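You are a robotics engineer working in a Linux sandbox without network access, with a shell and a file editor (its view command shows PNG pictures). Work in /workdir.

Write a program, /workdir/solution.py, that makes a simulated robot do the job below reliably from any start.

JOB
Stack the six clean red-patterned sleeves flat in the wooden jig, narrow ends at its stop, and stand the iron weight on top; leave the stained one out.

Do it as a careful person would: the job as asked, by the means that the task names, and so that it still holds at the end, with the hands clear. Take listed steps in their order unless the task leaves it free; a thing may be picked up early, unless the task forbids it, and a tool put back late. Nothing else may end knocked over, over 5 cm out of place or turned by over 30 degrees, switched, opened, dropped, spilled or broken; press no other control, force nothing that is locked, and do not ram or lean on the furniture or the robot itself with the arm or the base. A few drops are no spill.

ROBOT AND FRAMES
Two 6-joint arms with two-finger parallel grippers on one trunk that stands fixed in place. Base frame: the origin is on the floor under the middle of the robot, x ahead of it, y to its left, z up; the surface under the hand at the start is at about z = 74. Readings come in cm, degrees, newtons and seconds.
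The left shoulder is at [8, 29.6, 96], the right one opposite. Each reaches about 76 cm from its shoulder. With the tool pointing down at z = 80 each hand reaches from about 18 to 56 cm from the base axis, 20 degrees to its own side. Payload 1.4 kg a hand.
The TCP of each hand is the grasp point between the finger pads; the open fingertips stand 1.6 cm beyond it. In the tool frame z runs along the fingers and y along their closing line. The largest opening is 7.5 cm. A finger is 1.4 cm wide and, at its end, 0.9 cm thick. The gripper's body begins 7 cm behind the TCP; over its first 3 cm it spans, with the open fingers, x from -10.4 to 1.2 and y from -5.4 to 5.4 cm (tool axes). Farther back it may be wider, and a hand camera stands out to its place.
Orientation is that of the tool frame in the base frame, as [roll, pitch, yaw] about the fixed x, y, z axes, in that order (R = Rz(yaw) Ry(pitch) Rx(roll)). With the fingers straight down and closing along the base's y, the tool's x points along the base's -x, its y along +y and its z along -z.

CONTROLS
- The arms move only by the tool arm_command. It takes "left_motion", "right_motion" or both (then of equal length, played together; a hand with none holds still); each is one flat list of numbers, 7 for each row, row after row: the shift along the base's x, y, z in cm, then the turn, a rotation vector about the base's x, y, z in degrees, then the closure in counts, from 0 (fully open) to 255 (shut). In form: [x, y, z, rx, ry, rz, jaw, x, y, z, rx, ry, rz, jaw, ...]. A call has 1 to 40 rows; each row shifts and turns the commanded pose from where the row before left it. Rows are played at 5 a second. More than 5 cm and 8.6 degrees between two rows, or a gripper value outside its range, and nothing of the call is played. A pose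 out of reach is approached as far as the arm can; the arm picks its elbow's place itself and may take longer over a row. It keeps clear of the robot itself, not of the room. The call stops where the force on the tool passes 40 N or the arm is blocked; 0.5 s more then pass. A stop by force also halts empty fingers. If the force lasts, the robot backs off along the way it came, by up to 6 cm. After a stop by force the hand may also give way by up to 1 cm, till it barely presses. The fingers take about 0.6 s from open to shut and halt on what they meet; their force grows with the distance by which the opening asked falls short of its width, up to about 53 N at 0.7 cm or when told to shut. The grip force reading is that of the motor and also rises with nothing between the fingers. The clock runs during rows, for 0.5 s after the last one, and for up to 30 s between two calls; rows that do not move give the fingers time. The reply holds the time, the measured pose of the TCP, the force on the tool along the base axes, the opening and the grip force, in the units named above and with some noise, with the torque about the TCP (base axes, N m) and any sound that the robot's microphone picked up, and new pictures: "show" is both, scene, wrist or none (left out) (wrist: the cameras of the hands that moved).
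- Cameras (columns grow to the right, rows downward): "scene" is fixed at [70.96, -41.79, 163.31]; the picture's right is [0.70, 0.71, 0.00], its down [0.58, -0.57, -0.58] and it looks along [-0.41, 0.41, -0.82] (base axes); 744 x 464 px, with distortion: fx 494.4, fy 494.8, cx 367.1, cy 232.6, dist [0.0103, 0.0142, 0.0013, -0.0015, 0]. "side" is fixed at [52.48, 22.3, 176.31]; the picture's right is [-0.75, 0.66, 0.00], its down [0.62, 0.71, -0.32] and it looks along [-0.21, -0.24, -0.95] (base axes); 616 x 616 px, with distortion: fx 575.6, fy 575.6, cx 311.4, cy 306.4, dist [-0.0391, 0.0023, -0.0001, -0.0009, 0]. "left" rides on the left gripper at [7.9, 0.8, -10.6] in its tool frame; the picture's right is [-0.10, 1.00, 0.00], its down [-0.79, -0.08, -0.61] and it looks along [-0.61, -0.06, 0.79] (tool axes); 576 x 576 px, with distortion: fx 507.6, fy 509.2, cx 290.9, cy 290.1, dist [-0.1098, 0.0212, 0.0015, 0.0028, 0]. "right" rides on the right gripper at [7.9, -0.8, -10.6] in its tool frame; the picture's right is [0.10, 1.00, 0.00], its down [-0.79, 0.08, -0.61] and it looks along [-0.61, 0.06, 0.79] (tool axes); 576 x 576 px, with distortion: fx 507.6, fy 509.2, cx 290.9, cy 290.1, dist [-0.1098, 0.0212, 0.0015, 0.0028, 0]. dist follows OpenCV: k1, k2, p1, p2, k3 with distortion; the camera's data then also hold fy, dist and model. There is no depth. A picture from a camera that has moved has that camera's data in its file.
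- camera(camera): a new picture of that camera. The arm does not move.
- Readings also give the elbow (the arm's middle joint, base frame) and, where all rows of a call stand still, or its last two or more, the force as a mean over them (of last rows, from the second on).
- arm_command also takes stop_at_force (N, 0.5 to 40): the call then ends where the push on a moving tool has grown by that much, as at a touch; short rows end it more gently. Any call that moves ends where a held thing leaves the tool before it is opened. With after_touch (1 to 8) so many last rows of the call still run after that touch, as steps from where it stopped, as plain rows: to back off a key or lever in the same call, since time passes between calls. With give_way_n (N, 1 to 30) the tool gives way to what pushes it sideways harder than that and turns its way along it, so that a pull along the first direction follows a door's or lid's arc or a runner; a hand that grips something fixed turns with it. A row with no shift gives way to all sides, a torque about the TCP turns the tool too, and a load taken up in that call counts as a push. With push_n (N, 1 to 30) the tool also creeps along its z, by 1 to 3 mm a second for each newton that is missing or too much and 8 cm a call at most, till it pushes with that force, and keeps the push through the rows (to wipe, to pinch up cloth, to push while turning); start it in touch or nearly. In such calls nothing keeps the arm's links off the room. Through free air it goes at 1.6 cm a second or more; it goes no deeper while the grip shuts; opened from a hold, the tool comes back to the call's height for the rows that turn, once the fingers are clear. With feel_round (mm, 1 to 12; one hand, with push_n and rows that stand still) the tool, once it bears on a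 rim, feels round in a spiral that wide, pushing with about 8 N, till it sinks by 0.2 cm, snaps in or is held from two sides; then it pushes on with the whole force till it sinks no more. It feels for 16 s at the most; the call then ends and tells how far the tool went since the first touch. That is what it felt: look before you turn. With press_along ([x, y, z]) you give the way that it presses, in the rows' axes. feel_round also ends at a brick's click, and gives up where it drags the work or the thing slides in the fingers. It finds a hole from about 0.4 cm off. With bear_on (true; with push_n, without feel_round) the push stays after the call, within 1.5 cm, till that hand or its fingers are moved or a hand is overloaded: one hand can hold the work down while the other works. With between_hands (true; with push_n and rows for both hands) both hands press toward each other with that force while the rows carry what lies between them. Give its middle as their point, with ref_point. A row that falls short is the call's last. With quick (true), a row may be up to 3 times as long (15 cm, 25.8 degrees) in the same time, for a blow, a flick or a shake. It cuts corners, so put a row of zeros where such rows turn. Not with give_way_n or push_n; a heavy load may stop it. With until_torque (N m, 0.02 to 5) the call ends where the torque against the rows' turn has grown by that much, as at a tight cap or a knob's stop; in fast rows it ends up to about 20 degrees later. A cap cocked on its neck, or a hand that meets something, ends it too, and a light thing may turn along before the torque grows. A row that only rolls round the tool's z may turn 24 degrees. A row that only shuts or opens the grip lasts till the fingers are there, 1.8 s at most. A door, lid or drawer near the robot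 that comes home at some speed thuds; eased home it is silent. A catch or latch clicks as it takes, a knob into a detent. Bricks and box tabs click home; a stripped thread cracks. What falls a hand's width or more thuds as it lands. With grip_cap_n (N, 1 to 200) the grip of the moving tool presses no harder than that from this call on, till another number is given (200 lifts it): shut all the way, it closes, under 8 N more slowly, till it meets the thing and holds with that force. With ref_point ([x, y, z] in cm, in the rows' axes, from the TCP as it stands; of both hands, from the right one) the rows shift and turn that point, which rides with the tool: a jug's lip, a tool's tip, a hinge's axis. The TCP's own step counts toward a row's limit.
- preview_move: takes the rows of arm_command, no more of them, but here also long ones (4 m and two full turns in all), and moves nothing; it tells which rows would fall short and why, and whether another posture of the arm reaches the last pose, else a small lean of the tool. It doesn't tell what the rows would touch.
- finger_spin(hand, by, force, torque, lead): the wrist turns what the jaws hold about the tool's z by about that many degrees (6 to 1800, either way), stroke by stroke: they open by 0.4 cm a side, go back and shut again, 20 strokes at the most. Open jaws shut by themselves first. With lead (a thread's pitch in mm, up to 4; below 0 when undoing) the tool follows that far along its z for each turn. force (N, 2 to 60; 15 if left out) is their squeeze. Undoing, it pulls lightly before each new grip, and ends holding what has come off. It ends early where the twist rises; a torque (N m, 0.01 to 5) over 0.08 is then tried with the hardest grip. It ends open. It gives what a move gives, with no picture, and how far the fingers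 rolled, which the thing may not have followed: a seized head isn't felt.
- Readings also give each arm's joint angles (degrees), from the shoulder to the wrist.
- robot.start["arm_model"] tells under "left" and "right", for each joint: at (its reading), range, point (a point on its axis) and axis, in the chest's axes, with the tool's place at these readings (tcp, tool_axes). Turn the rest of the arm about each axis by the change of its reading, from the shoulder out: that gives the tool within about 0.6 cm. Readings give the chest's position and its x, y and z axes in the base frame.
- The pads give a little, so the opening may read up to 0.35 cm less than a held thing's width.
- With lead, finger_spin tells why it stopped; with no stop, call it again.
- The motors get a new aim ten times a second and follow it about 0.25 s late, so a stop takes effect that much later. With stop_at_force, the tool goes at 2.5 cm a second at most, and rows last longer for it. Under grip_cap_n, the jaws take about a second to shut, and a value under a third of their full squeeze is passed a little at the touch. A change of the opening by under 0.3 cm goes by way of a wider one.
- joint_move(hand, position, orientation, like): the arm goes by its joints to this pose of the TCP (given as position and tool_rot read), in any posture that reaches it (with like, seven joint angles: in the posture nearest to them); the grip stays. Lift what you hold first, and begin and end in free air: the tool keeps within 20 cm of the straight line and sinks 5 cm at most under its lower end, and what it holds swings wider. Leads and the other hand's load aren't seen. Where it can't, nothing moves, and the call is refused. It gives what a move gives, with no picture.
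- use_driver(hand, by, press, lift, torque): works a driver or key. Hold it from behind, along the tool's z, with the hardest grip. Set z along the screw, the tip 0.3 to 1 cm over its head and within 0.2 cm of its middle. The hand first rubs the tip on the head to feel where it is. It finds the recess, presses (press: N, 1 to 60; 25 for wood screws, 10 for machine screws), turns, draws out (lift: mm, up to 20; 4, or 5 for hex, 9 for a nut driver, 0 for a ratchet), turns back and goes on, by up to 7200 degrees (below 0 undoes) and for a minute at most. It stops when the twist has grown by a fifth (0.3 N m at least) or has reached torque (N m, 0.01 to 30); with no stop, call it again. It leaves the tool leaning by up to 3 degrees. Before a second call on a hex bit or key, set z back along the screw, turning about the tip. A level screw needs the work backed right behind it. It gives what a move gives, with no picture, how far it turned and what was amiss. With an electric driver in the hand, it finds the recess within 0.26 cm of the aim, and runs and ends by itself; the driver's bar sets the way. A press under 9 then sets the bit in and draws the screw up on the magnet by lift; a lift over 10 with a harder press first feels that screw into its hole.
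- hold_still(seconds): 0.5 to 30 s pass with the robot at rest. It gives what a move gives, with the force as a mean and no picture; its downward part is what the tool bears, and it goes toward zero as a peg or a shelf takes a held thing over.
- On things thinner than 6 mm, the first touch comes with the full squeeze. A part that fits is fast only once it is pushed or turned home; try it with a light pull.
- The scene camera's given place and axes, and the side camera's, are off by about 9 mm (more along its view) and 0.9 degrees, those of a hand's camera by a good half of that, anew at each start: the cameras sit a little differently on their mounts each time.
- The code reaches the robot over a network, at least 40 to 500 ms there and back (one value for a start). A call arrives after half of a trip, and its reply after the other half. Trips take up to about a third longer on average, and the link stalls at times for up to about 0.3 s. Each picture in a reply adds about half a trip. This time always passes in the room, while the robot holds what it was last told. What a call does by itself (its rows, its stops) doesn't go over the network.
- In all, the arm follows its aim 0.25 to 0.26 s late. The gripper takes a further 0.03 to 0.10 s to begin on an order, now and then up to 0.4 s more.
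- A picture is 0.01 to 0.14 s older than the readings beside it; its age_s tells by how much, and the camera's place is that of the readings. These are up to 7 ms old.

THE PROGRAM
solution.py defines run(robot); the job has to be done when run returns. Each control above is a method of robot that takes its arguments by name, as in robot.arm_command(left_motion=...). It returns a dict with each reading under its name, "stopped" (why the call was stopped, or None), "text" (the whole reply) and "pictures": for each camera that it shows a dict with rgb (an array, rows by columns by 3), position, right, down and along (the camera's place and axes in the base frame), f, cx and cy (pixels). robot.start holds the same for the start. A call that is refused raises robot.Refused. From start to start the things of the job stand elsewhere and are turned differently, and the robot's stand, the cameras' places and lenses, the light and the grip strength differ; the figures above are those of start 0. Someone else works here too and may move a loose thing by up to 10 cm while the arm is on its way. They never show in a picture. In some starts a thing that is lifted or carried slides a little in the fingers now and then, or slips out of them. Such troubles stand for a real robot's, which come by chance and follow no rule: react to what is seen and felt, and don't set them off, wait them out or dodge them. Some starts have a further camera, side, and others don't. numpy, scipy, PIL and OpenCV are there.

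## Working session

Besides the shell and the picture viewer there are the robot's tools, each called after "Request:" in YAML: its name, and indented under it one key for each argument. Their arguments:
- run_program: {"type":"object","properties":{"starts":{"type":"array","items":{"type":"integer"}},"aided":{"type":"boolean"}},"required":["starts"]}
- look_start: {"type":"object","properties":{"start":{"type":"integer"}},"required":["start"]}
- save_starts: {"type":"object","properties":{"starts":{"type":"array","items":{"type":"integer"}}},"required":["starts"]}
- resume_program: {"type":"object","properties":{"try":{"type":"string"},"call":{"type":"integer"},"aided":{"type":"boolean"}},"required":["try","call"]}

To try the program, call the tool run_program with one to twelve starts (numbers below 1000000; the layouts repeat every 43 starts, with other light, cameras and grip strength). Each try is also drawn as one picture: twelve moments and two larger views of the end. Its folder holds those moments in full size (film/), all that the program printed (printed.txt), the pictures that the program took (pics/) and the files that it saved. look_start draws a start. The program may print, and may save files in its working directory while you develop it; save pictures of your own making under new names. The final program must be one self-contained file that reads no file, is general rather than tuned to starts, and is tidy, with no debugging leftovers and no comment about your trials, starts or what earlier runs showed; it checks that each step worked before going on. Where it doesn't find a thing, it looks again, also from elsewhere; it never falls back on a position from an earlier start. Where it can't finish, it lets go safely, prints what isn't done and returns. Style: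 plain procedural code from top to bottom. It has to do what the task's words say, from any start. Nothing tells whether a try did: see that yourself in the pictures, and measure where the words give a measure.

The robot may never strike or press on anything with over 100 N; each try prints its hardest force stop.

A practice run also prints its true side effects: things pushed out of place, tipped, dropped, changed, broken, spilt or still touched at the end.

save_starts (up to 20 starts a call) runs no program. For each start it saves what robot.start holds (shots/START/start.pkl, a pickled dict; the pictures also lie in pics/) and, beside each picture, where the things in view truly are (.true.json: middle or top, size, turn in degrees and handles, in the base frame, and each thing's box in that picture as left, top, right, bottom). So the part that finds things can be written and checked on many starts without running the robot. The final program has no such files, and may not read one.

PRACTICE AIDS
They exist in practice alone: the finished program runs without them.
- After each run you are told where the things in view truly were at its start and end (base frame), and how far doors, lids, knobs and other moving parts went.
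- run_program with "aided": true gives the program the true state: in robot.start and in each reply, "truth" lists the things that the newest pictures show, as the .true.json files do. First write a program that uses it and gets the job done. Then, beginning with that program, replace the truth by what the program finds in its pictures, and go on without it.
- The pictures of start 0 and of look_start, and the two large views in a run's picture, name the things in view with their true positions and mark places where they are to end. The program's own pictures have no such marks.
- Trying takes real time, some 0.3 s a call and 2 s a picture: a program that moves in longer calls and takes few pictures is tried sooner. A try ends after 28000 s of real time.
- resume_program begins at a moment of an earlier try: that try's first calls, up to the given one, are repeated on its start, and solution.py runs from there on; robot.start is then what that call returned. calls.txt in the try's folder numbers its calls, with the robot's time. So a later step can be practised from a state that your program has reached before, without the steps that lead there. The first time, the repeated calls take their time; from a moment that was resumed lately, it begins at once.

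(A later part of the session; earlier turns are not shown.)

Request:
run_program:
  starts: [111,135,143,142,155,130,112,98]
  aided: true

```text
start 111: the program ran to its end; ended at 439 s after 248 calls; force stops 1, the hardest at 40 N; side effects: none; picture: runs/100_start111/film.png
truly, at the start (base frame, cm): red-patterned sleeve middle [43.4, 44.2, 75.0]; red-patterned sleeve middle [43.7, 36.9, 75.0]; red-patterned sleeve middle [44.0, 30.1, 75.0]; red-patterned sleeve middle [43.4, 22.9, 75.0]; red-patterned sleeve middle [44.0, 9.0, 75.0]; red-patterned sleeve middle [43.4, 1.9, 75.0]; round iron weight middle [63.6, -21.0, 76.3], turned 118.0 degrees; stained red-patterned sleeve middle [43.7, 16.2, 75.0]; steel printing frame middle [36.0, -49.5, 74.9], turned -90.0 degrees; red locking key middle [33.5, -32.0, 75.0], turned -83.0 degrees; red locking key middle [41.5, -32.0, 75.0], turned -98.0 degrees; letter r block middle [52.8, -43.0, 75.2], turned -96.0 degrees; spit picture block middle [52.8, -36.5, 75.2], turned -2.0 degrees; letter a block middle [52.8, -30.0, 75.2], turned -87.0 degrees; yellow spacing bar middle [38.5, -67.0, 74.6], turned 2.0 degrees; letter a block middle [60.5, -41.1, 75.2], turned 88.0 degrees
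truly, at the end (base frame, cm): red-patterned sleeve middle [43.5, -14.8, 75.6]; red-patterned sleeve middle [43.4, -14.9, 75.5]; red-patterned sleeve middle [43.4, -14.6, 75.4]; red-patterned sleeve middle [43.4, -14.5, 75.4]; red-patterned sleeve middle [43.4, -14.8, 75.3]; red-patterned sleeve middle [43.5, -14.6, 75.2]; round iron weight middle [63.6, -21.0, 76.3], turned 118.0 degrees; red locking key middle [33.5, -32.0, 75.0], turned -83.0 degrees; red locking key middle [41.5, -32.0, 75.0], turned -98.0 degrees; stained red-patterned sleeve middle [42.7, 1.3, 75.0]; letter a block middle [52.8, -30.0, 75.2], turned -87.0 degrees; spit picture block middle [52.8, -36.5, 75.2], turned -2.0 degrees; letter m block middle [60.5, -30.0, 75.2], turned -94.0 degrees; steel printing frame middle [36.0, -49.5, 74.9], turned -90.0 degrees; letter r block middle [52.8, -43.0, 75.2], turned -96.0 degrees; letter o block middle [60.5, -35.5, 75.2], turned -85.0 degrees

start 135: the program ran to its end; ended at 529 s after 257 calls; force stops 0; side effects: none; picture: runs/100_start135/film.png
truly, at the start (base frame, cm): red-patterned sleeve middle [38.4, 39.2, 75.0]; red-patterned sleeve middle [38.7, 31.9, 75.0]; red-patterned sleeve middle [39.0, 25.1, 75.0]; red-patterned sleeve middle [38.4, 17.9, 75.0]; red-patterned sleeve middle [39.0, 4.0, 75.0]; red-patterned sleeve middle [38.4, -3.1, 75.0]; round iron weight middle [63.2, -19.2, 76.3], turned -78.0 degrees; red locking key middle [28.5, -37.0, 75.0], turned -83.0 degrees; steel printing frame middle [31.0, -54.5, 74.9], turned -90.0 degrees; red locking key middle [36.5, -37.0, 75.0], turned -98.0 degrees; spit picture block middle [47.8, -41.5, 75.2], turned -2.0 degrees; letter r block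 middle [47.8, -48.0, 75.2], turned -96.0 degrees; stained red-patterned sleeve middle [38.7, 11.2, 75.0]; letter a block middle [47.8, -35.0, 75.2], turned -87.0 degrees; letter a block middle [55.5, -46.1, 75.2], turned 88.0 degrees; letter o block middle [55.5, -40.5, 75.2], turned -85.0 degrees
truly, at the end (base frame, cm): red-patterned sleeve middle [38.6, -19.6, 75.8]; red-patterned sleeve middle [38.5, -19.6, 75.7]; red-patterned sleeve middle [38.5, -19.5, 75.7]; red-patterned sleeve middle [38.5, -19.5, 75.5]; red-patterned sleeve middle [38.5, -19.7, 75.3]; red-patterned sleeve middle [38.4, -19.0, 75.2]; round iron weight middle [63.2, -19.2, 76.3], turned -78.0 degrees; red locking key middle [28.5, -37.0, 75.0], turned -83.0 degrees; red locking key middle [36.5, -37.0, 75.0], turned -98.0 degrees; stained red-patterned sleeve middle [37.7, -3.3, 75.0]; letter a block middle [47.8, -35.0, 75.2], turned -87.0 degrees; spit picture block middle [47.8, -41.5, 75.2], turned -2.0 degrees; letter m block middle [55.5, -35.0, 75.2], turned -94.0 degrees; steel printing frame middle [31.0, -54.5, 74.9], turned -90.0 degrees; letter r block middle [47.8, -48.0, 75.2], turned -96.0 degrees; letter o block middle [55.5, -40.5, 75.2], turned -85.0 degrees

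start 143: the program ran to its end; ended at 445 s after 255 calls; force stops 0; side effects: none; picture: runs/100_start143/film.png
truly, at the start (base frame, cm): red-patterned sleeve middle [38.4, 44.2, 75.0]; red-patterned sleeve middle [38.7, 36.9, 75.0]; red-patterned sleeve middle [39.0, 30.1, 75.0]; red-patterned sleeve middle [38.4, 22.9, 75.0]; red-patterned sleeve middle [39.0, 9.0, 75.0]; red-patterned sleeve middle [38.4, 1.9, 75.0]; round iron weight middle [66.6, -4.7, 76.3], turned -130.0 degrees; red locking key middle [28.5, -32.0, 75.0], turned -83.0 degrees; steel printing frame middle [31.0, -49.5, 74.9], turned -90.0 degrees; red locking key middle [36.5, -32.0, 75.0], turned -98.0 degrees; stained red-patterned sleeve middle [38.7, 16.2, 75.0]; letter r block middle [47.8, -43.0, 75.2], turned -96.0 degrees; spit picture block middle [47.8, -36.5, 75.2], turned -2.0 degrees; letter a block middle [47.8, -30.0, 75.2], turned -87.0 degrees; letter a block middle [55.5, -41.1, 75.2], turned 88.0 degrees; letter o block middle [55.5, -35.5, 75.2], turned -85.0 degrees
truly, at the end (base frame, cm): red-patterned sleeve middle [38.6, -14.6, 75.6]; red-patterned sleeve middle [38.4, -14.6, 75.5]; red-patterned sleeve middle [38.4, -14.6, 75.4]; red-patterned sleeve middle [38.5, -14.7, 75.4]; red-patterned sleeve middle [38.4, -15.0, 75.3]; round iron weight middle [66.6, -4.7, 76.3], turned -130.0 degrees; red locking key middle [28.5, -32.0, 75.0], turned -83.0 degrees; red locking key middle [36.5, -32.0, 75.0], turned -98.0 degrees; stained red-patterned sleeve middle [38.1, 1.3, 75.0]; letter a block middle [47.8, -30.0, 75.2], turned -87.0 degrees; spit picture block middle [47.8, -36.5, 75.2], turned -2.0 degrees; letter m block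 middle [55.5, -30.0, 75.2], turned -94.0 degrees; steel printing frame middle [31.0, -49.5, 74.9], turned -90.0 degrees; letter o block middle [55.5, -35.5, 75.2], turned -85.0 degrees

start 142: the program ran to its end; ended at 445 s after 269 calls; force stops 0; side effects: none; picture: runs/100_start142/film.png
truly, at the start (base frame, cm): red-patterned sleeve middle [43.4, 49.2, 75.0]; red-patterned sleeve middle [43.7, 41.9, 75.0]; red-patterned sleeve middle [44.0, 35.1, 75.0]; red-patterned sleeve middle [43.4, 27.9, 75.0]; red-patterned sleeve middle [44.0, 14.0, 75.0]; red-patterned sleeve middle [43.4, 6.9, 75.0]; round iron weight middle [64.6, 9.7, 76.3], turned 29.0 degrees; steel printing frame middle [36.0, -44.5, 74.9], turned -90.0 degrees; red locking key middle [33.5, -27.0, 75.0], turned -83.0 degrees; red locking key middle [41.5, -27.0, 75.0], turned -98.0 degrees; letter r block middle [52.8, -38.0, 75.2], turned -96.0 degrees; stained red-patterned sleeve middle [43.7, 21.2, 75.0]; spit picture block middle [52.8, -31.5, 75.2], turned -2.0 degrees; letter a block middle [52.8, -25.0, 75.2], turned -87.0 degrees; yellow spacing bar middle [38.5, -62.0, 74.6], turned 2.0 degrees; letter a block middle [60.5, -36.1, 75.2], turned 88.0 degrees
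truly, at the end (base frame, cm): red-patterned sleeve middle [43.6, -9.6, 75.5]; red-patterned sleeve middle [43.5, -9.7, 75.5]; red-patterned sleeve middle [43.4, -9.5, 75.4]; red-patterned sleeve middle [43.5, -9.7, 75.4]; red-patterned sleeve middle [43.5, -9.7, 75.3]; red-patterned sleeve middle [43.4, -9.2, 75.2]; round iron weight middle [64.6, 9.7, 76.3], turned 29.0 degrees; red locking key middle [33.5, -27.0, 75.0], turned -83.0 degrees; red locking key middle [41.5, -27.0, 75.0], turned -98.0 degrees; stained red-patterned sleeve middle [43.0, 6.3, 75.0]; letter a block middle [52.8, -25.0, 75.2], turned -87.0 degrees; spit picture block middle [52.8, -31.5, 75.2], turned -2.0 degrees; letter m block middle [60.5, -25.0, 75.2], turned -94.0 degrees; steel printing frame middle [36.0, -44.5, 74.9], turned -90.0 degrees; letter r block middle [52.8, -38.0, 75.2], turned -96.0 degrees; letter o block middle [60.5, -30.5, 75.2], turned -85.0 degrees

start 155: the program ran to its end; ended at 397 s after 249 calls; force stops 1, the hardest at 40 N; side effects: none; picture: runs/100_start155/film.png
truly, at the start (base frame, cm): red-patterned sleeve middle [43.4, 39.2, 75.0]; red-patterned sleeve middle [43.7, 31.9, 75.0]; red-patterned sleeve middle [44.0, 25.1, 75.0]; red-patterned sleeve middle [43.4, 17.9, 75.0]; red-patterned sleeve middle [44.0, 3.9, 75.0]; red-patterned sleeve middle [43.4, -3.2, 75.0]; round iron weight middle [61.7, -17.9, 76.3], turned -45.0 degrees; red locking key middle [33.5, -37.0, 75.0], turned -83.0 degrees; steel printing frame middle [36.0, -54.5, 74.9], turned -90.0 degrees; stained red-patterned sleeve middle [43.7, 11.1, 75.0]; red locking key middle [41.5, -37.0, 75.0], turned -98.0 degrees; spit picture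 block middle [52.8, -41.5, 75.2], turned -2.0 degrees; letter r block middle [52.8, -48.0, 75.2], turned -96.0 degrees; letter a block middle [52.8, -35.0, 75.2], turned -87.0 degrees; letter a block middle [60.5, -46.1, 75.2], turned 88.0 degrees; letter o block middle [60.5, -40.6, 75.2], turned -85.0 degrees
truly, at the end (base frame, cm): red-patterned sleeve middle [43.5, -19.7, 75.8]; red-patterned sleeve middle [43.6, -19.5, 75.7]; red-patterned sleeve middle [43.5, -19.8, 75.6]; red-patterned sleeve middle [43.5, -19.6, 75.6]; red-patterned sleeve middle [43.4, -20.0, 75.5]; red-patterned sleeve middle [43.4, -19.8, 75.4]; round iron weight middle [61.7, -17.9, 76.3], turned -45.0 degrees; red locking key middle [33.5, -37.0, 75.0], turned -83.0 degrees; red locking key middle [41.5, -37.0, 75.0], turned -98.0 degrees; letter a block middle [52.8, -35.0, 75.2], turned -87.0 degrees; stained red-patterned sleeve middle [43.1, -3.3, 75.0]; spit picture block middle [52.8, -41.5, 75.2], turned -2.0 degrees; letter m block middle [60.5, -35.0, 75.2], turned -94.0 degrees; steel printing frame middle [36.0, -54.5, 74.9], turned -90.0 degrees; letter r block middle [52.8, -48.0, 75.2], turned -96.0 degrees; letter o block middle [60.5, -40.6, 75.2], turned -85.0 degrees

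start 130: the program ran to its end; ended at 445 s after 268 calls; force stops 1, the hardest at 40 N; side effects: none; picture: runs/100_start130/film.png
truly, at the start (base frame, cm): red-patterned sleeve middle [43.4, 39.2, 75.0]; red-patterned sleeve middle [43.7, 31.9, 75.0]; red-patterned sleeve middle [44.0, 25.1, 75.0]; red-patterned sleeve middle [43.4, 17.9, 75.0]; red-patterned sleeve middle [44.0, 3.9, 75.0]; red-patterned sleeve middle [43.4, -3.2, 75.0]; round iron weight middle [63.7, -15.8, 76.3], turned -60.0 degrees; red locking key middle [33.5, -37.0, 75.0], turned -83.0 degrees; stained red-patterned sleeve middle [43.7, 11.1, 75.0]; steel printing frame middle [36.0, -54.5, 74.9], turned -90.0 degrees; red locking key middle [41.5, -37.0, 75.0], turned -98.0 degrees; spit picture block middle [52.8, -41.5, 75.2], turned -2.0 degrees; letter r block middle [52.8, -48.0, 75.2], turned -96.0 degrees; letter a block middle [52.8, -35.0, 75.2], turned -87.0 degrees; yellow spacing bar middle [38.5, -72.0, 74.6], turned 2.0 degrees; letter a block middle [60.5, -46.1, 75.2], turned 88.0 degrees
truly, at the end (base frame, cm): red-patterned sleeve middle [43.6, -19.7, 75.5]; red-patterned sleeve middle [43.5, -19.7, 75.5]; red-patterned sleeve middle [43.5, -19.8, 75.4]; red-patterned sleeve middle [43.5, -19.6, 75.4]; red-patterned sleeve middle [43.4, -19.9, 75.3]; red-patterned sleeve middle [43.6, -19.8, 75.2]; round iron weight middle [63.7, -15.8, 76.3], turned -60.0 degrees; red locking key middle [33.5, -37.0, 75.0], turned -83.0 degrees; red locking key middle [41.5, -37.0, 75.0], turned -98.0 degrees; letter a block middle [52.8, -35.0, 75.2], turned -87.0 degrees; stained red-patterned sleeve middle [43.3, -3.5, 75.0]; spit picture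 block middle [52.8, -41.5, 75.2], turned -2.0 degrees; letter m block middle [60.5, -35.0, 75.2], turned -94.0 degrees; steel printing frame middle [36.0, -54.5, 74.9], turned -90.0 degrees; letter r block middle [52.8, -48.0, 75.2], turned -96.0 degrees; letter o block middle [60.5, -40.6, 75.2], turned -85.0 degrees

start 112: the program ran to its end; ended at 383 s after 235 calls; force stops 0; side effects: none; picture: runs/100_start112/film.png
truly, at the start (base frame, cm): red-patterned sleeve middle [43.4, 39.2, 75.0]; red-patterned sleeve middle [43.7, 31.9, 75.0]; red-patterned sleeve middle [44.0, 25.1, 75.0]; red-patterned sleeve middle [43.4, 17.9, 75.0]; red-patterned sleeve middle [44.0, 3.9, 75.0]; red-patterned sleeve middle [43.4, -3.2, 75.0]; round iron weight middle [61.7, -17.9, 76.3], turned -45.0 degrees; red locking key middle [33.5, -37.0, 75.0], turned -83.0 degrees; steel printing frame middle [36.0, -54.5, 74.9], turned -90.0 degrees; red locking key middle [41.5, -37.0, 75.0], turned -98.0 degrees; stained red-patterned sleeve middle [43.7, 11.1, 75.0]; spit picture block middle [52.8, -41.5, 75.2], turned -2.0 degrees; letter r block middle [52.8, -48.0, 75.2], turned -96.0 degrees; letter a block middle [52.8, -35.0, 75.2], turned -87.0 degrees; yellow spacing bar middle [38.5, -72.0, 74.6], turned 2.0 degrees; letter a block middle [60.5, -46.1, 75.2], turned 88.0 degrees
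truly, at the end (base frame, cm): red-patterned sleeve middle [43.5, -19.8, 75.5]; red-patterned sleeve middle [43.5, -19.7, 75.5]; red-patterned sleeve middle [43.4, -19.5, 75.4]; red-patterned sleeve middle [43.4, -19.9, 75.3]; red-patterned sleeve middle [43.4, -19.9, 75.2]; round iron weight middle [61.7, -17.9, 76.3], turned -45.0 degrees; red locking key middle [33.5, -37.0, 75.0], turned -83.0 degrees; red locking key middle [41.5, -37.0, 75.0], turned -98.0 degrees; stained red-patterned sleeve middle [42.8, -3.7, 75.0]; letter a block middle [52.8, -35.0, 75.2], turned -87.0 degrees; spit picture block middle [52.8, -41.5, 75.2], turned -2.0 degrees; letter m block middle [60.5, -35.0, 75.2], turned -94.0 degrees; steel printing frame middle [36.0, -54.5, 74.9], turned -90.0 degrees; letter r block middle [52.8, -48.0, 75.2], turned -96.0 degrees; letter o block middle [60.5, -40.6, 75.2], turned -85.0 degrees; letter a block middle [60.5, -46.1, 75.2], turned 88.0 degrees

start 98: the program ran to its end; ended at 434 s after 226 calls; force stops 0; side effects: none; picture: runs/100_start98/film.png
truly, at the start (base frame, cm): red-patterned sleeve middle [33.4, 34.2, 75.0]; red-patterned sleeve middle [33.7, 26.9, 75.0]; red-patterned sleeve middle [34.0, 20.1, 75.0]; red-patterned sleeve middle [33.4, 12.9, 75.0]; red-patterned sleeve middle [34.0, -1.1, 75.0]; red-patterned sleeve middle [33.4, -8.2, 75.0]; round iron weight middle [59.0, -15.3, 76.3], turned -180.0 degrees; red locking key middle [23.5, -42.0, 75.0], turned -83.0 degrees; red locking key middle [31.5, -42.0, 75.0], turned -98.0 degrees; stained red-patterned sleeve middle [33.7, 6.1, 75.0]; steel printing frame middle [26.0, -59.5, 74.9], turned -90.0 degrees; spit picture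 block middle [42.8, -46.5, 75.2], turned -2.0 degrees; letter a block middle [42.8, -40.0, 75.2], turned -87.0 degrees; letter r block middle [42.8, -53.0, 75.2], turned -96.0 degrees; letter o block middle [50.5, -45.6, 75.2], turned -85.0 degrees; letter m block middle [50.5, -40.0, 75.2], turned -94.0 degrees
truly, at the end (base frame, cm): red-patterned sleeve middle [33.5, -24.8, 75.5]; red-patterned sleeve middle [33.5, -24.6, 75.5]; red-patterned sleeve middle [33.5, -24.8, 75.4]; red-patterned sleeve middle [33.5, -24.8, 75.4]; red-patterned sleeve middle [33.4, -24.5, 75.3]; round iron weight middle [59.0, -15.3, 76.3], turned -180.0 degrees; red locking key middle [23.5, -42.0, 75.0], turned -83.0 degrees; red locking key middle [31.5, -42.0, 75.0], turned -98.0 degrees; stained red-patterned sleeve middle [32.9, -8.5, 75.0]; letter a block middle [42.8, -40.0, 75.2], turned -87.0 degrees; spit picture block middle [42.8, -46.5, 75.2], turned -2.0 degrees; letter m block middle [50.5, -40.0, 75.2], turned -94.0 degrees; steel printing frame middle [26.0, -59.5, 74.9], turned -90.0 degrees; letter r block middle [42.8, -53.0, 75.2], turned -96.0 degrees; letter o block middle [50.5, -45.6, 75.2], turned -85.0 degrees; letter a block middle [50.5, -51.1, 75.2], turned 88.0 degrees
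```

```bash
cd /workdir; for s in 111 135 143 142 155 130 112 98; do echo == $s; grep -h "HELD st_\|TRUE laid" runs/100_start$s/log.txt | tail -10; done; python3 dev/creases.py '100_*'
```

```text
== 111
     HELD st_0before tip [ 7.9 23.5  7.9] NN [-1.5 27.6 -0.1] NF [-1.5 33.2 -0.1] WN [25.3 24.4  0. ] WF [25.3 36.4  0. ] C [12.2 30.4  0. ] top 0.1
     HELD st_1shut tip [13.9 28.8  1.2] NN [-1.3 29.3  1.1] NF [-1.3 34.8  0.2] WN [25.4 26.   1.2] WF [25.4 37.9  0. ] C [12.4 32.   0.3] top 1.4
     HELD st_2up tip [14.1 25.9 10.3] NN [-0.2 21.8  5.4] NF [-0.3 25.7  1.4] WN [25.2 22.6  9.5] WF [25.  32.   2.1] C [12.4 26.9  6. ] top 10.3
     HELD st_3above tip [20.3  0.5 12.5] NN [ 7.3 -2.6  5.6] NF [7.4 2.1 2.6] WN [31.4 -2.3 12.4] WF [31.6  8.7  7.8] C [19.   2.7  9.1] top 13.1
     HELD st_4way0 tip [20.  -2.6  8.3] NN [ 5.8 -4.4  2.9] NF [5.7 0.6 0.5] WN [31.2 -5.5  7.5] WF [31.2  5.3  2.4] C [18.4 -0.2  5. ] top 8.6
     HELD st_5way1 tip [18.  -4.8  5.1] NN [ 2.6 -5.1  3.2] NF [ 2.4 -0.2  0.5] WN [29.2 -7.3  4.5] WF [29.   3.9  0.2] C [16.2 -1.9  2.7] top 5.5
     HELD st_6way2 tip [16.5 -3.7  3.4] NN [ 1.3 -3.5  2.3] NF [1.3 1.8 0.5] WN [28.  -6.2  3.7] WF [28.   5.4  0.4] C [15.  -0.5  1.8] top 3.8
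     HELD st_7low tip [15.2 -3.5  2.4] NN [-0.  -2.9  1.9] NF [-0.   2.5  0.4] WN [26.8 -6.   2.5] WF [26.8  5.8  0.4] C [13.7 -0.1  1.2] top 2.8
     HELD st_8laid tip [15.7 -7.5  5.2] NN [-0.  -3.1  0.5] NF [-0.   2.5  0.5] WN [26.8 -6.4  0.5] WF [26.8  5.6  0.5] C [13.7 -0.3  0.6] top 0.7
     TRUE laid [-0.1 -0.4  0.2] z0.6 [-0.1 -0.4  0.2] z0.3 [-0.  -0.3 -0.2] z0.7 [-0.1 -0.1 -0. ] z0.4 [-0.   0.  -0.6] z0.2 [-0.1  0.1 -0.2] z0.4
== 135
     HELD st_0before tip [ 8.2 22.9  8.1] NN [-0.5 27.7  0. ] NF [-0.5 33.3  0. ] WN [26.3 24.6  0. ] WF [26.3 36.6  0. ] C [13.2 30.6  0. ] top 0.1
     HELD st_1shut tip [14.8 28.   2.1] NN [-0.2 29.3  1.1] NF [-0.2 34.8  0.1] WN [26.6 26.1  1.6] WF [26.6 37.9  0. ] C [13.4 32.   0.4] top 1.7
     HELD st_2up tip [15.  25.2 10.5] NN [ 0.8 23.1  5.3] NF [ 0.6 27.5  2. ] WN [26.  21.8  8.6] WF [25.9 31.   1. ] C [13.4 27.3  6. ] top 10.3
     HELD st_3above tip [19.8  0.3 12.8] NN [ 6.  -0.1  7.2] NF [6.  5.2 5.5] WN [30.6 -2.9 10.3] WF [30.6  8.2  5.9] C [18.4  3.5  9.7] top 13.3
     HELD st_4way0 tip [19.8 -3.   8.4] NN [ 6.1 -3.7  2.5] NF [6.1 1.6 0.8] WN [30.6 -6.2  5.7] WF [30.6  4.9  1.2] C [18.4  0.1  5.1] top 8.8
     HELD st_5way1 tip [18.2 -4.9  5.7] NN [ 3.2 -5.   3.1] NF [ 3.2 -0.1  0.5] WN [29.4 -7.8  4.3] WF [29.4  3.4  0. ] C [16.6 -1.8  3.2] top 6.1
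     HELD st_6way2 tip [16.2 -3.8  3.5] NN [ 1.4 -3.3  2. ] NF [1.4 2.1 0.5] WN [28.  -6.2  3.8] WF [28.2  5.3  0.5] C [15.  -0.4  2. ] top 3.9
     HELD st_7low tip [15.  -3.5  2.5] NN [ 0.1 -2.7  1.6] NF [0.2 2.8 0.3] WN [26.8 -5.9  2.6] WF [27.   5.9  0.7] C [13.8  0.1  1.4] top 2.8
     HELD st_8laid tip [15.2 -7.5  5. ] NN [ 0.1 -2.7  0.5] NF [0.1 2.9 0.5] WN [26.8 -6.3  0.5] WF [27.   5.7  0.5] C [13.8 -0.1  0.8] top 1.3
     TRUE laid [-0.1 -0.6  2. ] z1.2 [-0.1 -0.5  1.9] z1.1 [-0.1 -0.4  1.7] z1.2 [-0.1 -0.4  0.6] z0.4 [ 0.1  0.1 -0.9] z1.3 [-0.1  0.4  0.2] z0.3
== 143
     HELD st_0before tip [ 7.7 22.8  8.1] NN [-0.5 27.4  0. ] NF [-0.6 33.   0. ] WN [26.3 24.4  0. ] WF [26.2 36.4  0. ] C [13.2 30.3  0. ] top 0.1
     HELD st_1shut tip [14.5 27.7  1.5] NN [-0.5 29.   1. ] NF [-0.5 34.5  0.2] WN [26.2 25.5  1.5] WF [26.4 37.3  0. ] C [13.2 31.5  0.3] top 1.6
     HELD st_2up tip [14.9 25.  10.5] NN [ 0.3 23.5  6.3] NF [ 0.2 28.   3. ] WN [25.9 21.4  9. ] WF [25.8 30.5  1.2] C [13.3 27.1  6.5] top 10.7
     HELD st_3above tip [19.9  0.2 12.8] NN [5.7 0.1 7.3] NF [5.9 5.5 5.8] WN [30.2 -3.7 10.9] WF [30.8  7.4  6.4] C [18.3  3.2 10.1] top 13.7
     HELD st_4way0 tip [19.6 -3.2  8.2] NN [ 5.4 -3.3  2.9] NF [5.5 2.1 1.3] WN [30.  -6.9  6. ] WF [30.4  4.1  1.5] C [18.  -0.1  5.3] top 9.0
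     HELD st_5way1 tip [17.6 -5.   5.4] NN [ 2.3 -4.6  2.9] NF [2.5 0.5 0.5] WN [28.4 -8.3  4.5] WF [29.   2.8  0.1] C [15.8 -1.9  3.1] top 6.0
     HELD st_6way2 tip [16.2 -4.1  3.6] NN [ 1.  -3.2  2.4] NF [1.2 2.1 0.5] WN [27.4 -7.1  4.2] WF [28.   4.3  0.5] C [14.7 -0.9  2.1] top 4.3
     HELD st_7low tip [15.  -3.4  2.5] NN [-0.1 -2.3  1.7] NF [-0.   3.1  0.2] WN [26.3 -6.5  3. ] WF [26.9  5.1  0.4] C [13.4  0.   1.6] top 3.3
     HELD st_8laid tip [15.2 -7.6  5.1] NN [-0.  -2.5  0.5] NF [0.1 3.1 0.5] WN [26.6 -6.5  0.7] WF [27.   5.5  0.5] C [13.8 -0.1  0.6] top 0.7
     TRUE laid [-0.1 -0.5  1.3] z0.4 [-0.1 -0.5  0.2] z0.4 [-0.1 -0.2  0.2] z0.5 [-0.1 -0.2  0.4] z0.4 [-0.1  0.  -0.9] z0.2 [ 0.   0.3 -1.7] z0.7
== 142
     HELD st_0before tip [ 7.5 22.3  8.4] NN [-1.  26.3 -0.1] NF [-1.2 31.9 -0.1] WN [25.9 24.1  0. ] WF [25.4 36.   0. ] C [12.6 29.6  0. ] top 0.1
     HELD st_1shut tip [14.3 27.2  2.2] NN [-1.  28.3  1.4] NF [-1.  33.8  0.2] WN [25.9 25.6  1.9] WF [25.6 37.3  0. ] C [12.7 31.2  0.5] top 2.0
     HELD st_2up tip [14.4 24.2 10.2] NN [ 0.4 21.4  5.2] NF [ 0.3 25.4  1.3] WN [25.8 22.1  9.6] WF [25.6 31.4  2. ] C [13.  26.4  6. ] top 10.3
     HELD st_3above tip [19.7  0.2 12.6] NN [ 6.4 -1.9  5.8] NF [6.8 2.9 2.9] WN [30.2 -2.9 13.3] WF [31.   8.   8.4] C [18.2  2.8  9.8] top 13.9
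     HELD st_4way0 tip [19.4 -3.   8.1] NN [ 4.9 -3.6  3. ] NF [5.2 1.4 0.5] WN [29.9 -6.3  8. ] WF [30.6  4.4  2.6] C [17.7  0.   5.5] top 9.4
     HELD st_5way1 tip [17.5 -5.1  5.4] NN [ 1.9 -4.6  2.9] NF [2.  0.5 0.5] WN [28.  -8.   5.6] WF [28.6  2.7  0.2] C [15.4 -1.9  3.1] top 6.2
     HELD st_6way2 tip [15.6 -3.9  3.1] NN [ 0.2 -2.5  2.3] NF [0.4 2.7 0.4] WN [26.6 -6.7  4.3] WF [27.3  4.7  0.5] C [13.9 -0.4  2. ] top 4.3
     HELD st_7low tip [15.4 -3.5  2.8] NN [-0.1 -2.1  1.6] NF [0.2 3.3 0.2] WN [26.3 -6.5  3.8] WF [27.   4.9  0.5] C [13.7  0.   1.8] top 3.8
     HELD st_8laid tip [15.5 -7.7  5.4] NN [-0.  -3.2  0.5] NF [-0.1  2.4  0.5] WN [26.8 -6.   0.5] WF [26.6  6.   0.4] C [13.7 -0.2  0.5] top 0.6
     TRUE laid [-0.1 -0.5  1.3] z0.4 [-0.1 -0.4  0.9] z0.6 [-0.1 -0.4  0.6] z0.4 [-0.1  0.  -0.2] z0.5 [ 0.1  0.3 -1.7] z0.7 [-0.1  0.3  0. ] z0.3
== 155
     HELD st_0before tip [ 8.6 22.6  7.8] NN [-0.5 28.2  0. ] NF [-0.5 33.8  0. ] WN [26.3 24.9  0. ] WF [26.4 36.9  0. ] C [13.2 31.   0. ] top 0.1
     HELD st_1shut tip [15.1 28.6  1.3] NN [-0.2 29.7  1.3] NF [-0.2 35.2  0.2] WN [26.4 26.3  1.1] WF [26.6 38.2  0. ] C [13.4 32.3  0.3] top 1.5
     HELD st_2up tip [15.3 25.8 10.4] NN [ 0.3 24.2  6.8] NF [ 0.3 28.4  3.1] WN [26.2 22.5  9. ] WF [26.  32.1  2. ] C [13.4 28.   6.7] top 10.6
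     HELD st_3above tip [20.2  0.6 12.7] NN [ 6.4 -2.   6.7] NF [6.6 2.7 3.7] WN [31.3 -2.5 11.5] WF [31.2  8.   5.9] C [18.8  2.8  9.1] top 13.1
     HELD st_4way0 tip [20.  -2.6  8.3] NN [ 5.7 -4.7  3.3] NF [5.6 0.2 0.5] WN [31.  -5.3  7.4] WF [30.9  5.5  2.4] C [18.3 -0.1  5.2] top 8.7
     HELD st_5way1 tip [18.  -4.5  5.4] NN [ 2.6 -5.2  3.3] NF [ 2.4 -0.4  0.5] WN [29.  -7.   4.4] WF [28.6  4.2  0.1] C [16.  -1.6  3. ] top 6.0
     HELD st_6way2 tip [16.6 -3.5  3.5] NN [ 1.2 -3.6  2.4] NF [1.  1.7 0.5] WN [28.  -5.8  3.4] WF [27.6  5.8  0.3] C [14.8 -0.4  1.9] top 4.0
     HELD st_7low tip [15.  -3.4  2.5] NN [-0.1 -2.8  1.3] NF [-0.1  2.7  0.3] WN [26.2 -6.3  1.6] WF [26.4  5.6  0.4] C [13.3  0.   1.5] top 3.2
     HELD st_8laid tip [15.5 -7.4  5.3] NN [ 0.1 -3.1  0.5] NF [-0.   2.5  0.5] WN [26.9 -6.2  0.7] WF [26.8  5.8  0.5] C [13.7 -0.2  0.8] top 1.3
     TRUE laid [-0.1 -0.6  0.9] z1.0 [ 0.  -0.5  0.9] z1.2 [-0.1 -0.5  0. ] z1.1 [ 0.1 -0.4  1.7] z1.2 [ 0.  -0.3  0.2] z1.3 [-0.1 -0.3  0.6] z1.1
== 130
     HELD st_0before tip [ 8.9 22.8  8.4] NN [ 0.1 28.   0. ] NF [ 0.1 33.6  0. ] WN [26.9 25.   0. ] WF [26.8 37.   0. ] C [13.8 30.9  0. ] top 0.1
     HELD st_1shut tip [15.4 28.6  1.9] NN [ 0.4 29.4  1.7] NF [ 0.2 34.8  0.3] WN [27.3 27.1  1.5] WF [26.8 38.9  0. ] C [14.  32.5  0.5] top 2.0
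     HELD st_2up tip [15.6 25.7 10.1] NN [ 1.6 22.1  5.7] NF [ 1.2 26.   1.7] WN [27.2 24.1  9.9] WF [26.6 32.6  1.5] C [14.  27.5  5.9] top 10.3
     HELD st_3above tip [20.1  0.5 13. ] NN [ 7.9 -3.3  6.5] NF [7.8 1.2 3.1] WN [32.2 -1.8 13.6] WF [32.2  7.5  6.1] C [19.7  2.4  9.2] top 14.0
     HELD st_4way0 tip [19.7 -2.8  8.4] NN [ 6.3 -5.2  3.8] NF [ 6.2 -0.6  0.5] WN [31.8 -5.1  8.5] WF [31.6  4.1  0.9] C [19.  -0.5  5. ] top 9.3
     HELD st_5way1 tip [18.3 -4.7  5.8] NN [ 3.9 -5.6  3.6] NF [ 3.6 -1.   0.5] WN [30.4 -6.4  5.7] WF [29.9  4.1  0. ] C [17.2 -1.8  3.1] top 6.2
     HELD st_6way2 tip [16.3 -3.5  3.3] NN [ 1.8 -3.5  2.4] NF [1.4 1.7 0.5] WN [28.6 -5.2  2.6] WF [28.   6.5  0.3] C [15.2  0.   1.6] top 3.5
     HELD st_7low tip [15.2 -3.5  2.6] NN [ 0.7 -3.2  1.6] NF [0.5 2.3 0.4] WN [27.4 -5.5  1.8] WF [27.2  6.3  0.4] C [14.2  0.1  1.2] top 2.8
     HELD st_8laid tip [15.  -7.5  5. ] NN [ 0.1 -3.4  0.5] NF [-0.1  2.2  0.5] WN [27.  -5.8  0.5] WF [26.6  6.2  0.5] C [13.7 -0.2  0.5] top 0.5
     TRUE laid [-0.1 -0.6  1.7] z0.5 [-0.1 -0.5  0.9] z0.4 [-0.1 -0.5  1.5] z0.4 [ 0.1 -0.5  0.6] z0.2 [ 0.4 -0.4  1.5] z0.6 [-0.1 -0.4  0.2] z0.3
== 112
     HELD st_0before tip [ 8.5 23.6  8.1] NN [-0.5 28.4  0. ] NF [-0.5 34.   0. ] WN [26.3 25.3  0. ] WF [26.3 37.3  0. ] C [13.2 31.3  0. ] top 0.1
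     HELD st_1shut tip [14.7 29.   1.5] NN [-0.3 29.7  1.3] NF [-0.4 35.2  0.2] WN [26.4 27.1  1.3] WF [26.3 38.9  0. ] C [13.3 32.7  0.4] top 1.7
     HELD st_2up tip [15.1 26.2 10.4] NN [ 0.3 25.   7.5] NF [ 0.1 29.5  4.2] WN [26.3 22.8  8.8] WF [25.9 31.9  1. ] C [13.4 28.4  6.8] top 10.7
     HELD st_3above tip [19.9  0.3 12.8] NN [ 6.1 -0.5  7.1] NF [6.1 4.8 5.4] WN [30.4 -3.3  9.9] WF [30.6  7.9  5.6] C [18.4  3.2  9.7] top 13.4
     HELD st_4way0 tip [19.8 -3.   8.2] NN [ 5.9 -4.   2.2] NF [5.9 1.3 0.6] WN [30.  -6.7  4.8] WF [30.   4.4  0.5] C [18.  -0.3  4.8] top 8.6
     HELD st_5way1 tip [17.9 -4.9  5.4] NN [ 2.8 -5.1  3.1] NF [ 2.7 -0.1  0.7] WN [29.  -7.7  4.2] WF [29.   3.5  0.2] C [16.2 -1.9  3.1] top 5.9
     HELD st_6way2 tip [16.4 -3.8  3.4] NN [ 1.2 -3.6  2.4] NF [1.1 1.7 0.5] WN [27.9 -6.3  3.7] WF [27.9  5.2  0.4] C [14.8 -0.7  1.9] top 3.8
     HELD st_7low tip [15.  -3.5  2.5] NN [-0.1 -2.8  1.3] NF [-0.1  2.7  0.4] WN [26.4 -6.3  2.1] WF [26.6  5.5  0.4] C [13.4 -0.1  1.4] top 3.0
     HELD st_8laid tip [15.4 -7.4  5.3] NN [-0.1 -3.   0.5] NF [-0.   2.6  0.5] WN [26.6 -6.5  0.5] WF [26.8  5.5  0.5] C [13.7 -0.3  0.5] top 0.6
     TRUE laid [-0.  -0.5  1.1] z0.5 [-0.1 -0.5  0.2] z0.3 [-0.1 -0.4  0. ] z0.2 [-0.1 -0.3  0.6] z0.4 [-0.1 -0.2 -0.6] z0.6 [-0.1  0.  -0.2] z0.4
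== 98
     HELD st_0before tip [ 8.2 22.5  8.9] NN [-0.8 27.4  0. ] NF [-0.7 33.   0. ] WN [26.  23.9  0. ] WF [26.  35.9  0. ] C [13. 30.  0.] top 0.1
     HELD st_1shut tip [14.6 27.2  1.6] NN [-0.5 28.8  1.2] NF [-0.4 34.3  0.2] WN [26.2 25.1  1.3] WF [26.4 36.9  0. ] C [13.2 31.2  0.3] top 1.6
     HELD st_2up tip [14.9 24.6 10.3] NN [ 0.6 21.2  5.1] NF [ 0.5 25.   1. ] WN [25.6 22.1  9.4] WF [25.4 31.1  1.6] C [13.  26.4  5.8] top 10.3
     HELD st_3above tip [20.6  0.1 12.5] NN [ 6.5 -2.4  6.5] NF [6.5 2.4 3.6] WN [31.  -2.5 12. ] WF [31.   8.4  7.1] C [18.4  2.7  9.4] top 13.3
     HELD st_4way0 tip [19.8 -3.1  8.2] NN [ 5.4 -5.1  3.2] NF [ 5.3 -0.2  0.5] WN [30.6 -5.8  7.1] WF [30.4  5.   1.9] C [18.  -0.5  5.1] top 8.8
     HELD st_5way1 tip [17.8 -4.9  5.5] NN [ 2.4 -5.4  3.4] NF [ 2.3 -0.6  0.5] WN [28.9 -7.4  4.5] WF [28.6  3.7  0.1] C [15.9 -2.   3. ] top 5.9
     HELD st_6way2 tip [16.5 -4.   3.4] NN [ 1.3 -3.7  2.4] NF [1.2 1.6 0.5] WN [28.  -6.5  3.6] WF [28.   5.   0.5] C [14.9 -0.8  1.9] top 3.9
     HELD st_7low tip [15.2 -3.5  2.5] NN [-0.  -2.6  1.6] NF [0.1 2.8 0.3] WN [26.6 -6.3  2.2] WF [26.9  5.5  0.5] C [13.7 -0.1  1.3] top 3.0
     HELD st_8laid tip [15.5 -7.7  5.1] NN [-0.  -2.9  0.5] NF [0.1 2.7 0.5] WN [26.6 -6.5  0.5] WF [26.9  5.5  0.5] C [13.7 -0.3  0.5] top 0.6
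     TRUE laid [-0.1 -0.6  1.9] z0.6 [-0.  -0.4  0.2] z0.4 [ 0.  -0.1 -0.9] z0.6 [-0.1  0.   0. ] z0.3 [-0.1  0.1 -0.6] z0.2
0
```

View /workdir/dev/cr0.png

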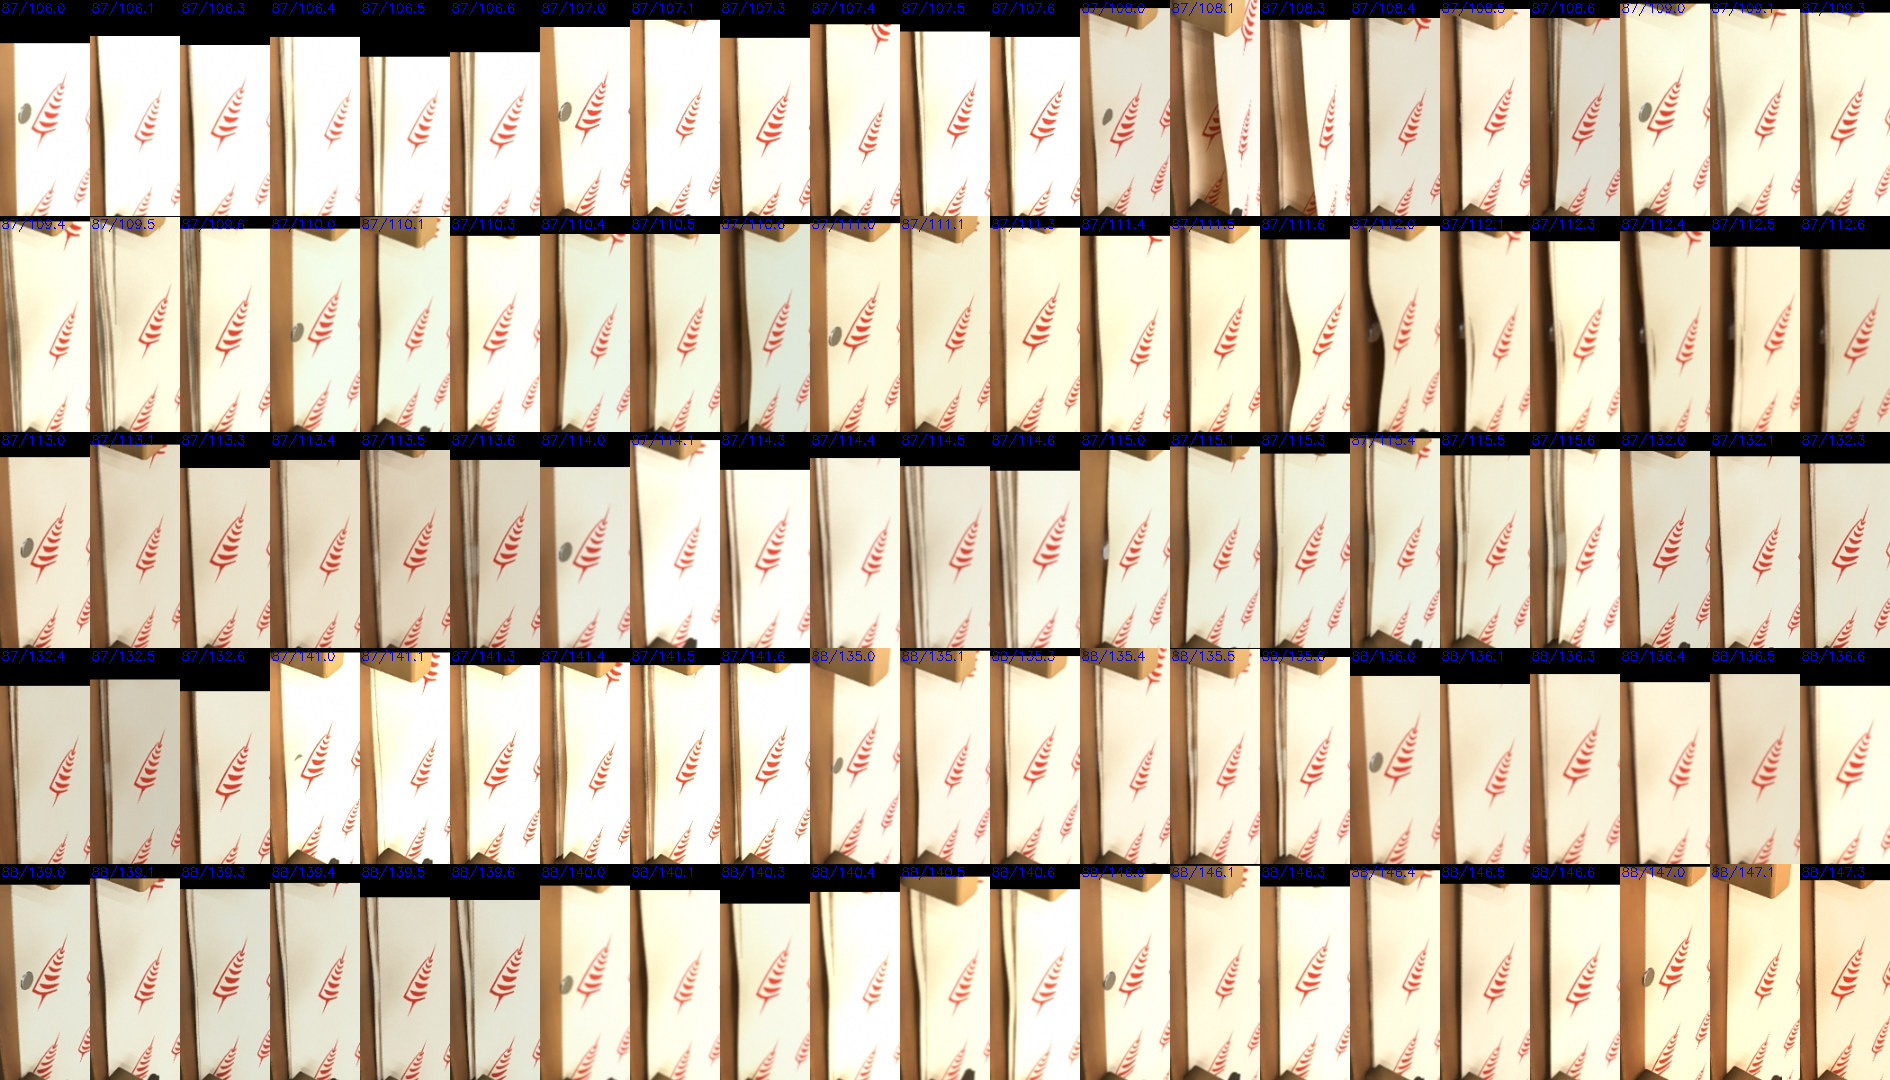

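```bash
cd /workdir && cat dev/creases.py; ls runs/100_start155 | head -80; grep -n "SLEEVE\|stop\|force\|ROWS\|RESYNC" runs/100_start155/log.txt | head -40
```

```text
import pickle,cv2,numpy as np,glob,re,sys,os
os.chdir('/tmp'); sys.path.insert(0,'/workdir')
import importlib.util
src=''.join(open('/workdir/dev/'+f).read() for f in ('p1.py','dbg.py','p2.py','p3.py','p4.py')); S={}; exec(src,S)
tiles=[];rows=[]
for pat in sys.argv[1:]:
  for run in sorted(glob.glob('/workdir/runs/'+pat)):
    L=open(run+'/log.txt').read()
    for part in L.split('SLEEVE ')[1:]:
        if ' shut ' not in part or 'faults' not in part: continue
        head=part.split('faults')[0]
        last=head[head.rindex('   shut '):]
        ds=re.findall(r'dump (\d+)',last)
        if not ds: continue
        a,j=pickle.load(open(run+'/d%02d.pkl'%int(ds[0]),'rb'))
        pic=a['reply']['pictures']['right']
        view={'lens':pic,'place':a['place']+a['axes']@a['mount'][0],'axes':a['axes']@a['mount'][1]}
        u,v=S['project'](view,S['outof'](j['jig'],[14.5,-4.3,75.6])).astype(int)
        im=cv2.copyMakeBorder(pic['rgb'][...,::-1],200,200,200,200,0)[v+200-130:v+200+110,u+200-50:u+200+50].copy()
        m=re.match(r'\s*shut (\S+) \[(.*?)\] (\S+)',last)
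        tag='%s/%s.%s'%(run.split('/')[-1][1:3],run.split('start')[-1],part[0])
        im=cv2.resize(im,(90,216)); cv2.putText(im,tag,(1,12),0,0.42,(255,0,0),1)
        tiles.append(im); rows.append((tag,float(m[1]),*map(float,m[2].split()),float(m[3]),'STOP' if 'stopped' in last else ''))
pickle.dump(rows,open('/workdir/dev/crease_rows.pkl','wb'))
n=21
for p in range(0,len(tiles),n*5):
    t=tiles[p:p+n*5]; t+= [np.zeros_like(tiles[0])]*(-len(t)%n)
    cv2.imwrite('/workdir/dev/cr%d.png'%(p//(n*5)),np.vstack([np.hstack(t[i:i+n]) for i in range(0,len(t),n)]))
print(len(tiles))
calls.txt
d01.pkl
d02.pkl
d03.pkl
d04.pkl
d05.pkl
d06.pkl
d07.pkl
d08.pkl
d09.pkl
d10.pkl
d11.pkl
d12.pkl
d13.pkl
d14.pkl
d15.pkl
d16.pkl
d17.pkl
d18.pkl
d19.pkl
d20.pkl
d21.pkl
d22.pkl
d23.pkl
d24.pkl
d25.pkl
d26.pkl
d27.pkl
d28.pkl
d29.pkl
d30.pkl
d31.pkl
d32.pkl
d33.pkl
d34.pkl
d35.pkl
d36.pkl
d37.pkl
d38.pkl
d39.pkl
d40.pkl
d41.pkl
d42.pkl
d43.pkl
film
film.png
log.txt
pics
printed.txt
s_0before.jpg
s_1shut.jpg
s_2up.jpg
s_3above.jpg
s_4way0.jpg
s_5way1.jpg
s_6way2.jpg
s_7low.jpg
s_8laid.jpg
solution.py
v01_sleeve0.jpg
v02_check.jpg
v03_stop.jpg
v04_sleeve1.jpg
v05_check.jpg
v06_stop.jpg
v07_check.jpg
v08_stop.jpg
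v09_sleeve2.jpg
v10_sleeve2.jpg
v11_sleeve2.jpg
v12_sleeve2.jpg
v13_sleeve3.jpg
v14_nolook.jpg
v15_check.jpg
v16_stop.jpg
v17_sleeve4.jpg
v18_sleeve4.jpg
v19_sleeve4.jpg
v20_sleeve4.jpg
v21_nolook.jpg
9:SLEEVE 0
39:   on stop 0.0
40:SLEEVE 1
70:   on stop 0.0
96:   on stop 0.0
97:SLEEVE 2
146:SLEEVE 3
178:   on stop 0.0
179:SLEEVE 4
232:  mv r t 213.1 err [-0.03  1.91 -3.87] [ 0.16 -0.73  0.18] F [-2.9 -1.9  1.1] gap 0.17 stopped in row 5 (right hand): the force on the tool passed its limit at 40 N (the readings are from after the stop); the commanded pose is now the measured one
233:   ROWS [[  0.23  -0.59   3.94  -0.3   -1.69   0.3  255.  ]
240:left_force: [-0.4, 0.0, 0.3]
243:left_grip_force: 0.1
248:right_force: [-2.9, -1.9, 1.1]
251:right_grip_force: 54.9
257:stops so far: 1, the hardest at 40 N
258:stopped in row 5 (right hand): the force on the tool passed its limit at 40 N (the readings are from after the stop); the commanded pose
259:   RESYNC 4.31 ['stopped in row 5 (right hand): the force on the tool passed its limit at 40 N (the readings are from after the stop); the commanded pose is now the measured one']
266:   RESYNC 0.08 ["right hand out of reach, approached as far as the arm can: row 1 (row 1: the arm can't take that pose from this posture; short by 0.0 cm and 3.0 degrees)"]
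279:   on stop 0.0
280:SLEEVE 5
368:   on stop 0.0
369:SLEEVE 6
473:   on stop 0.0
```

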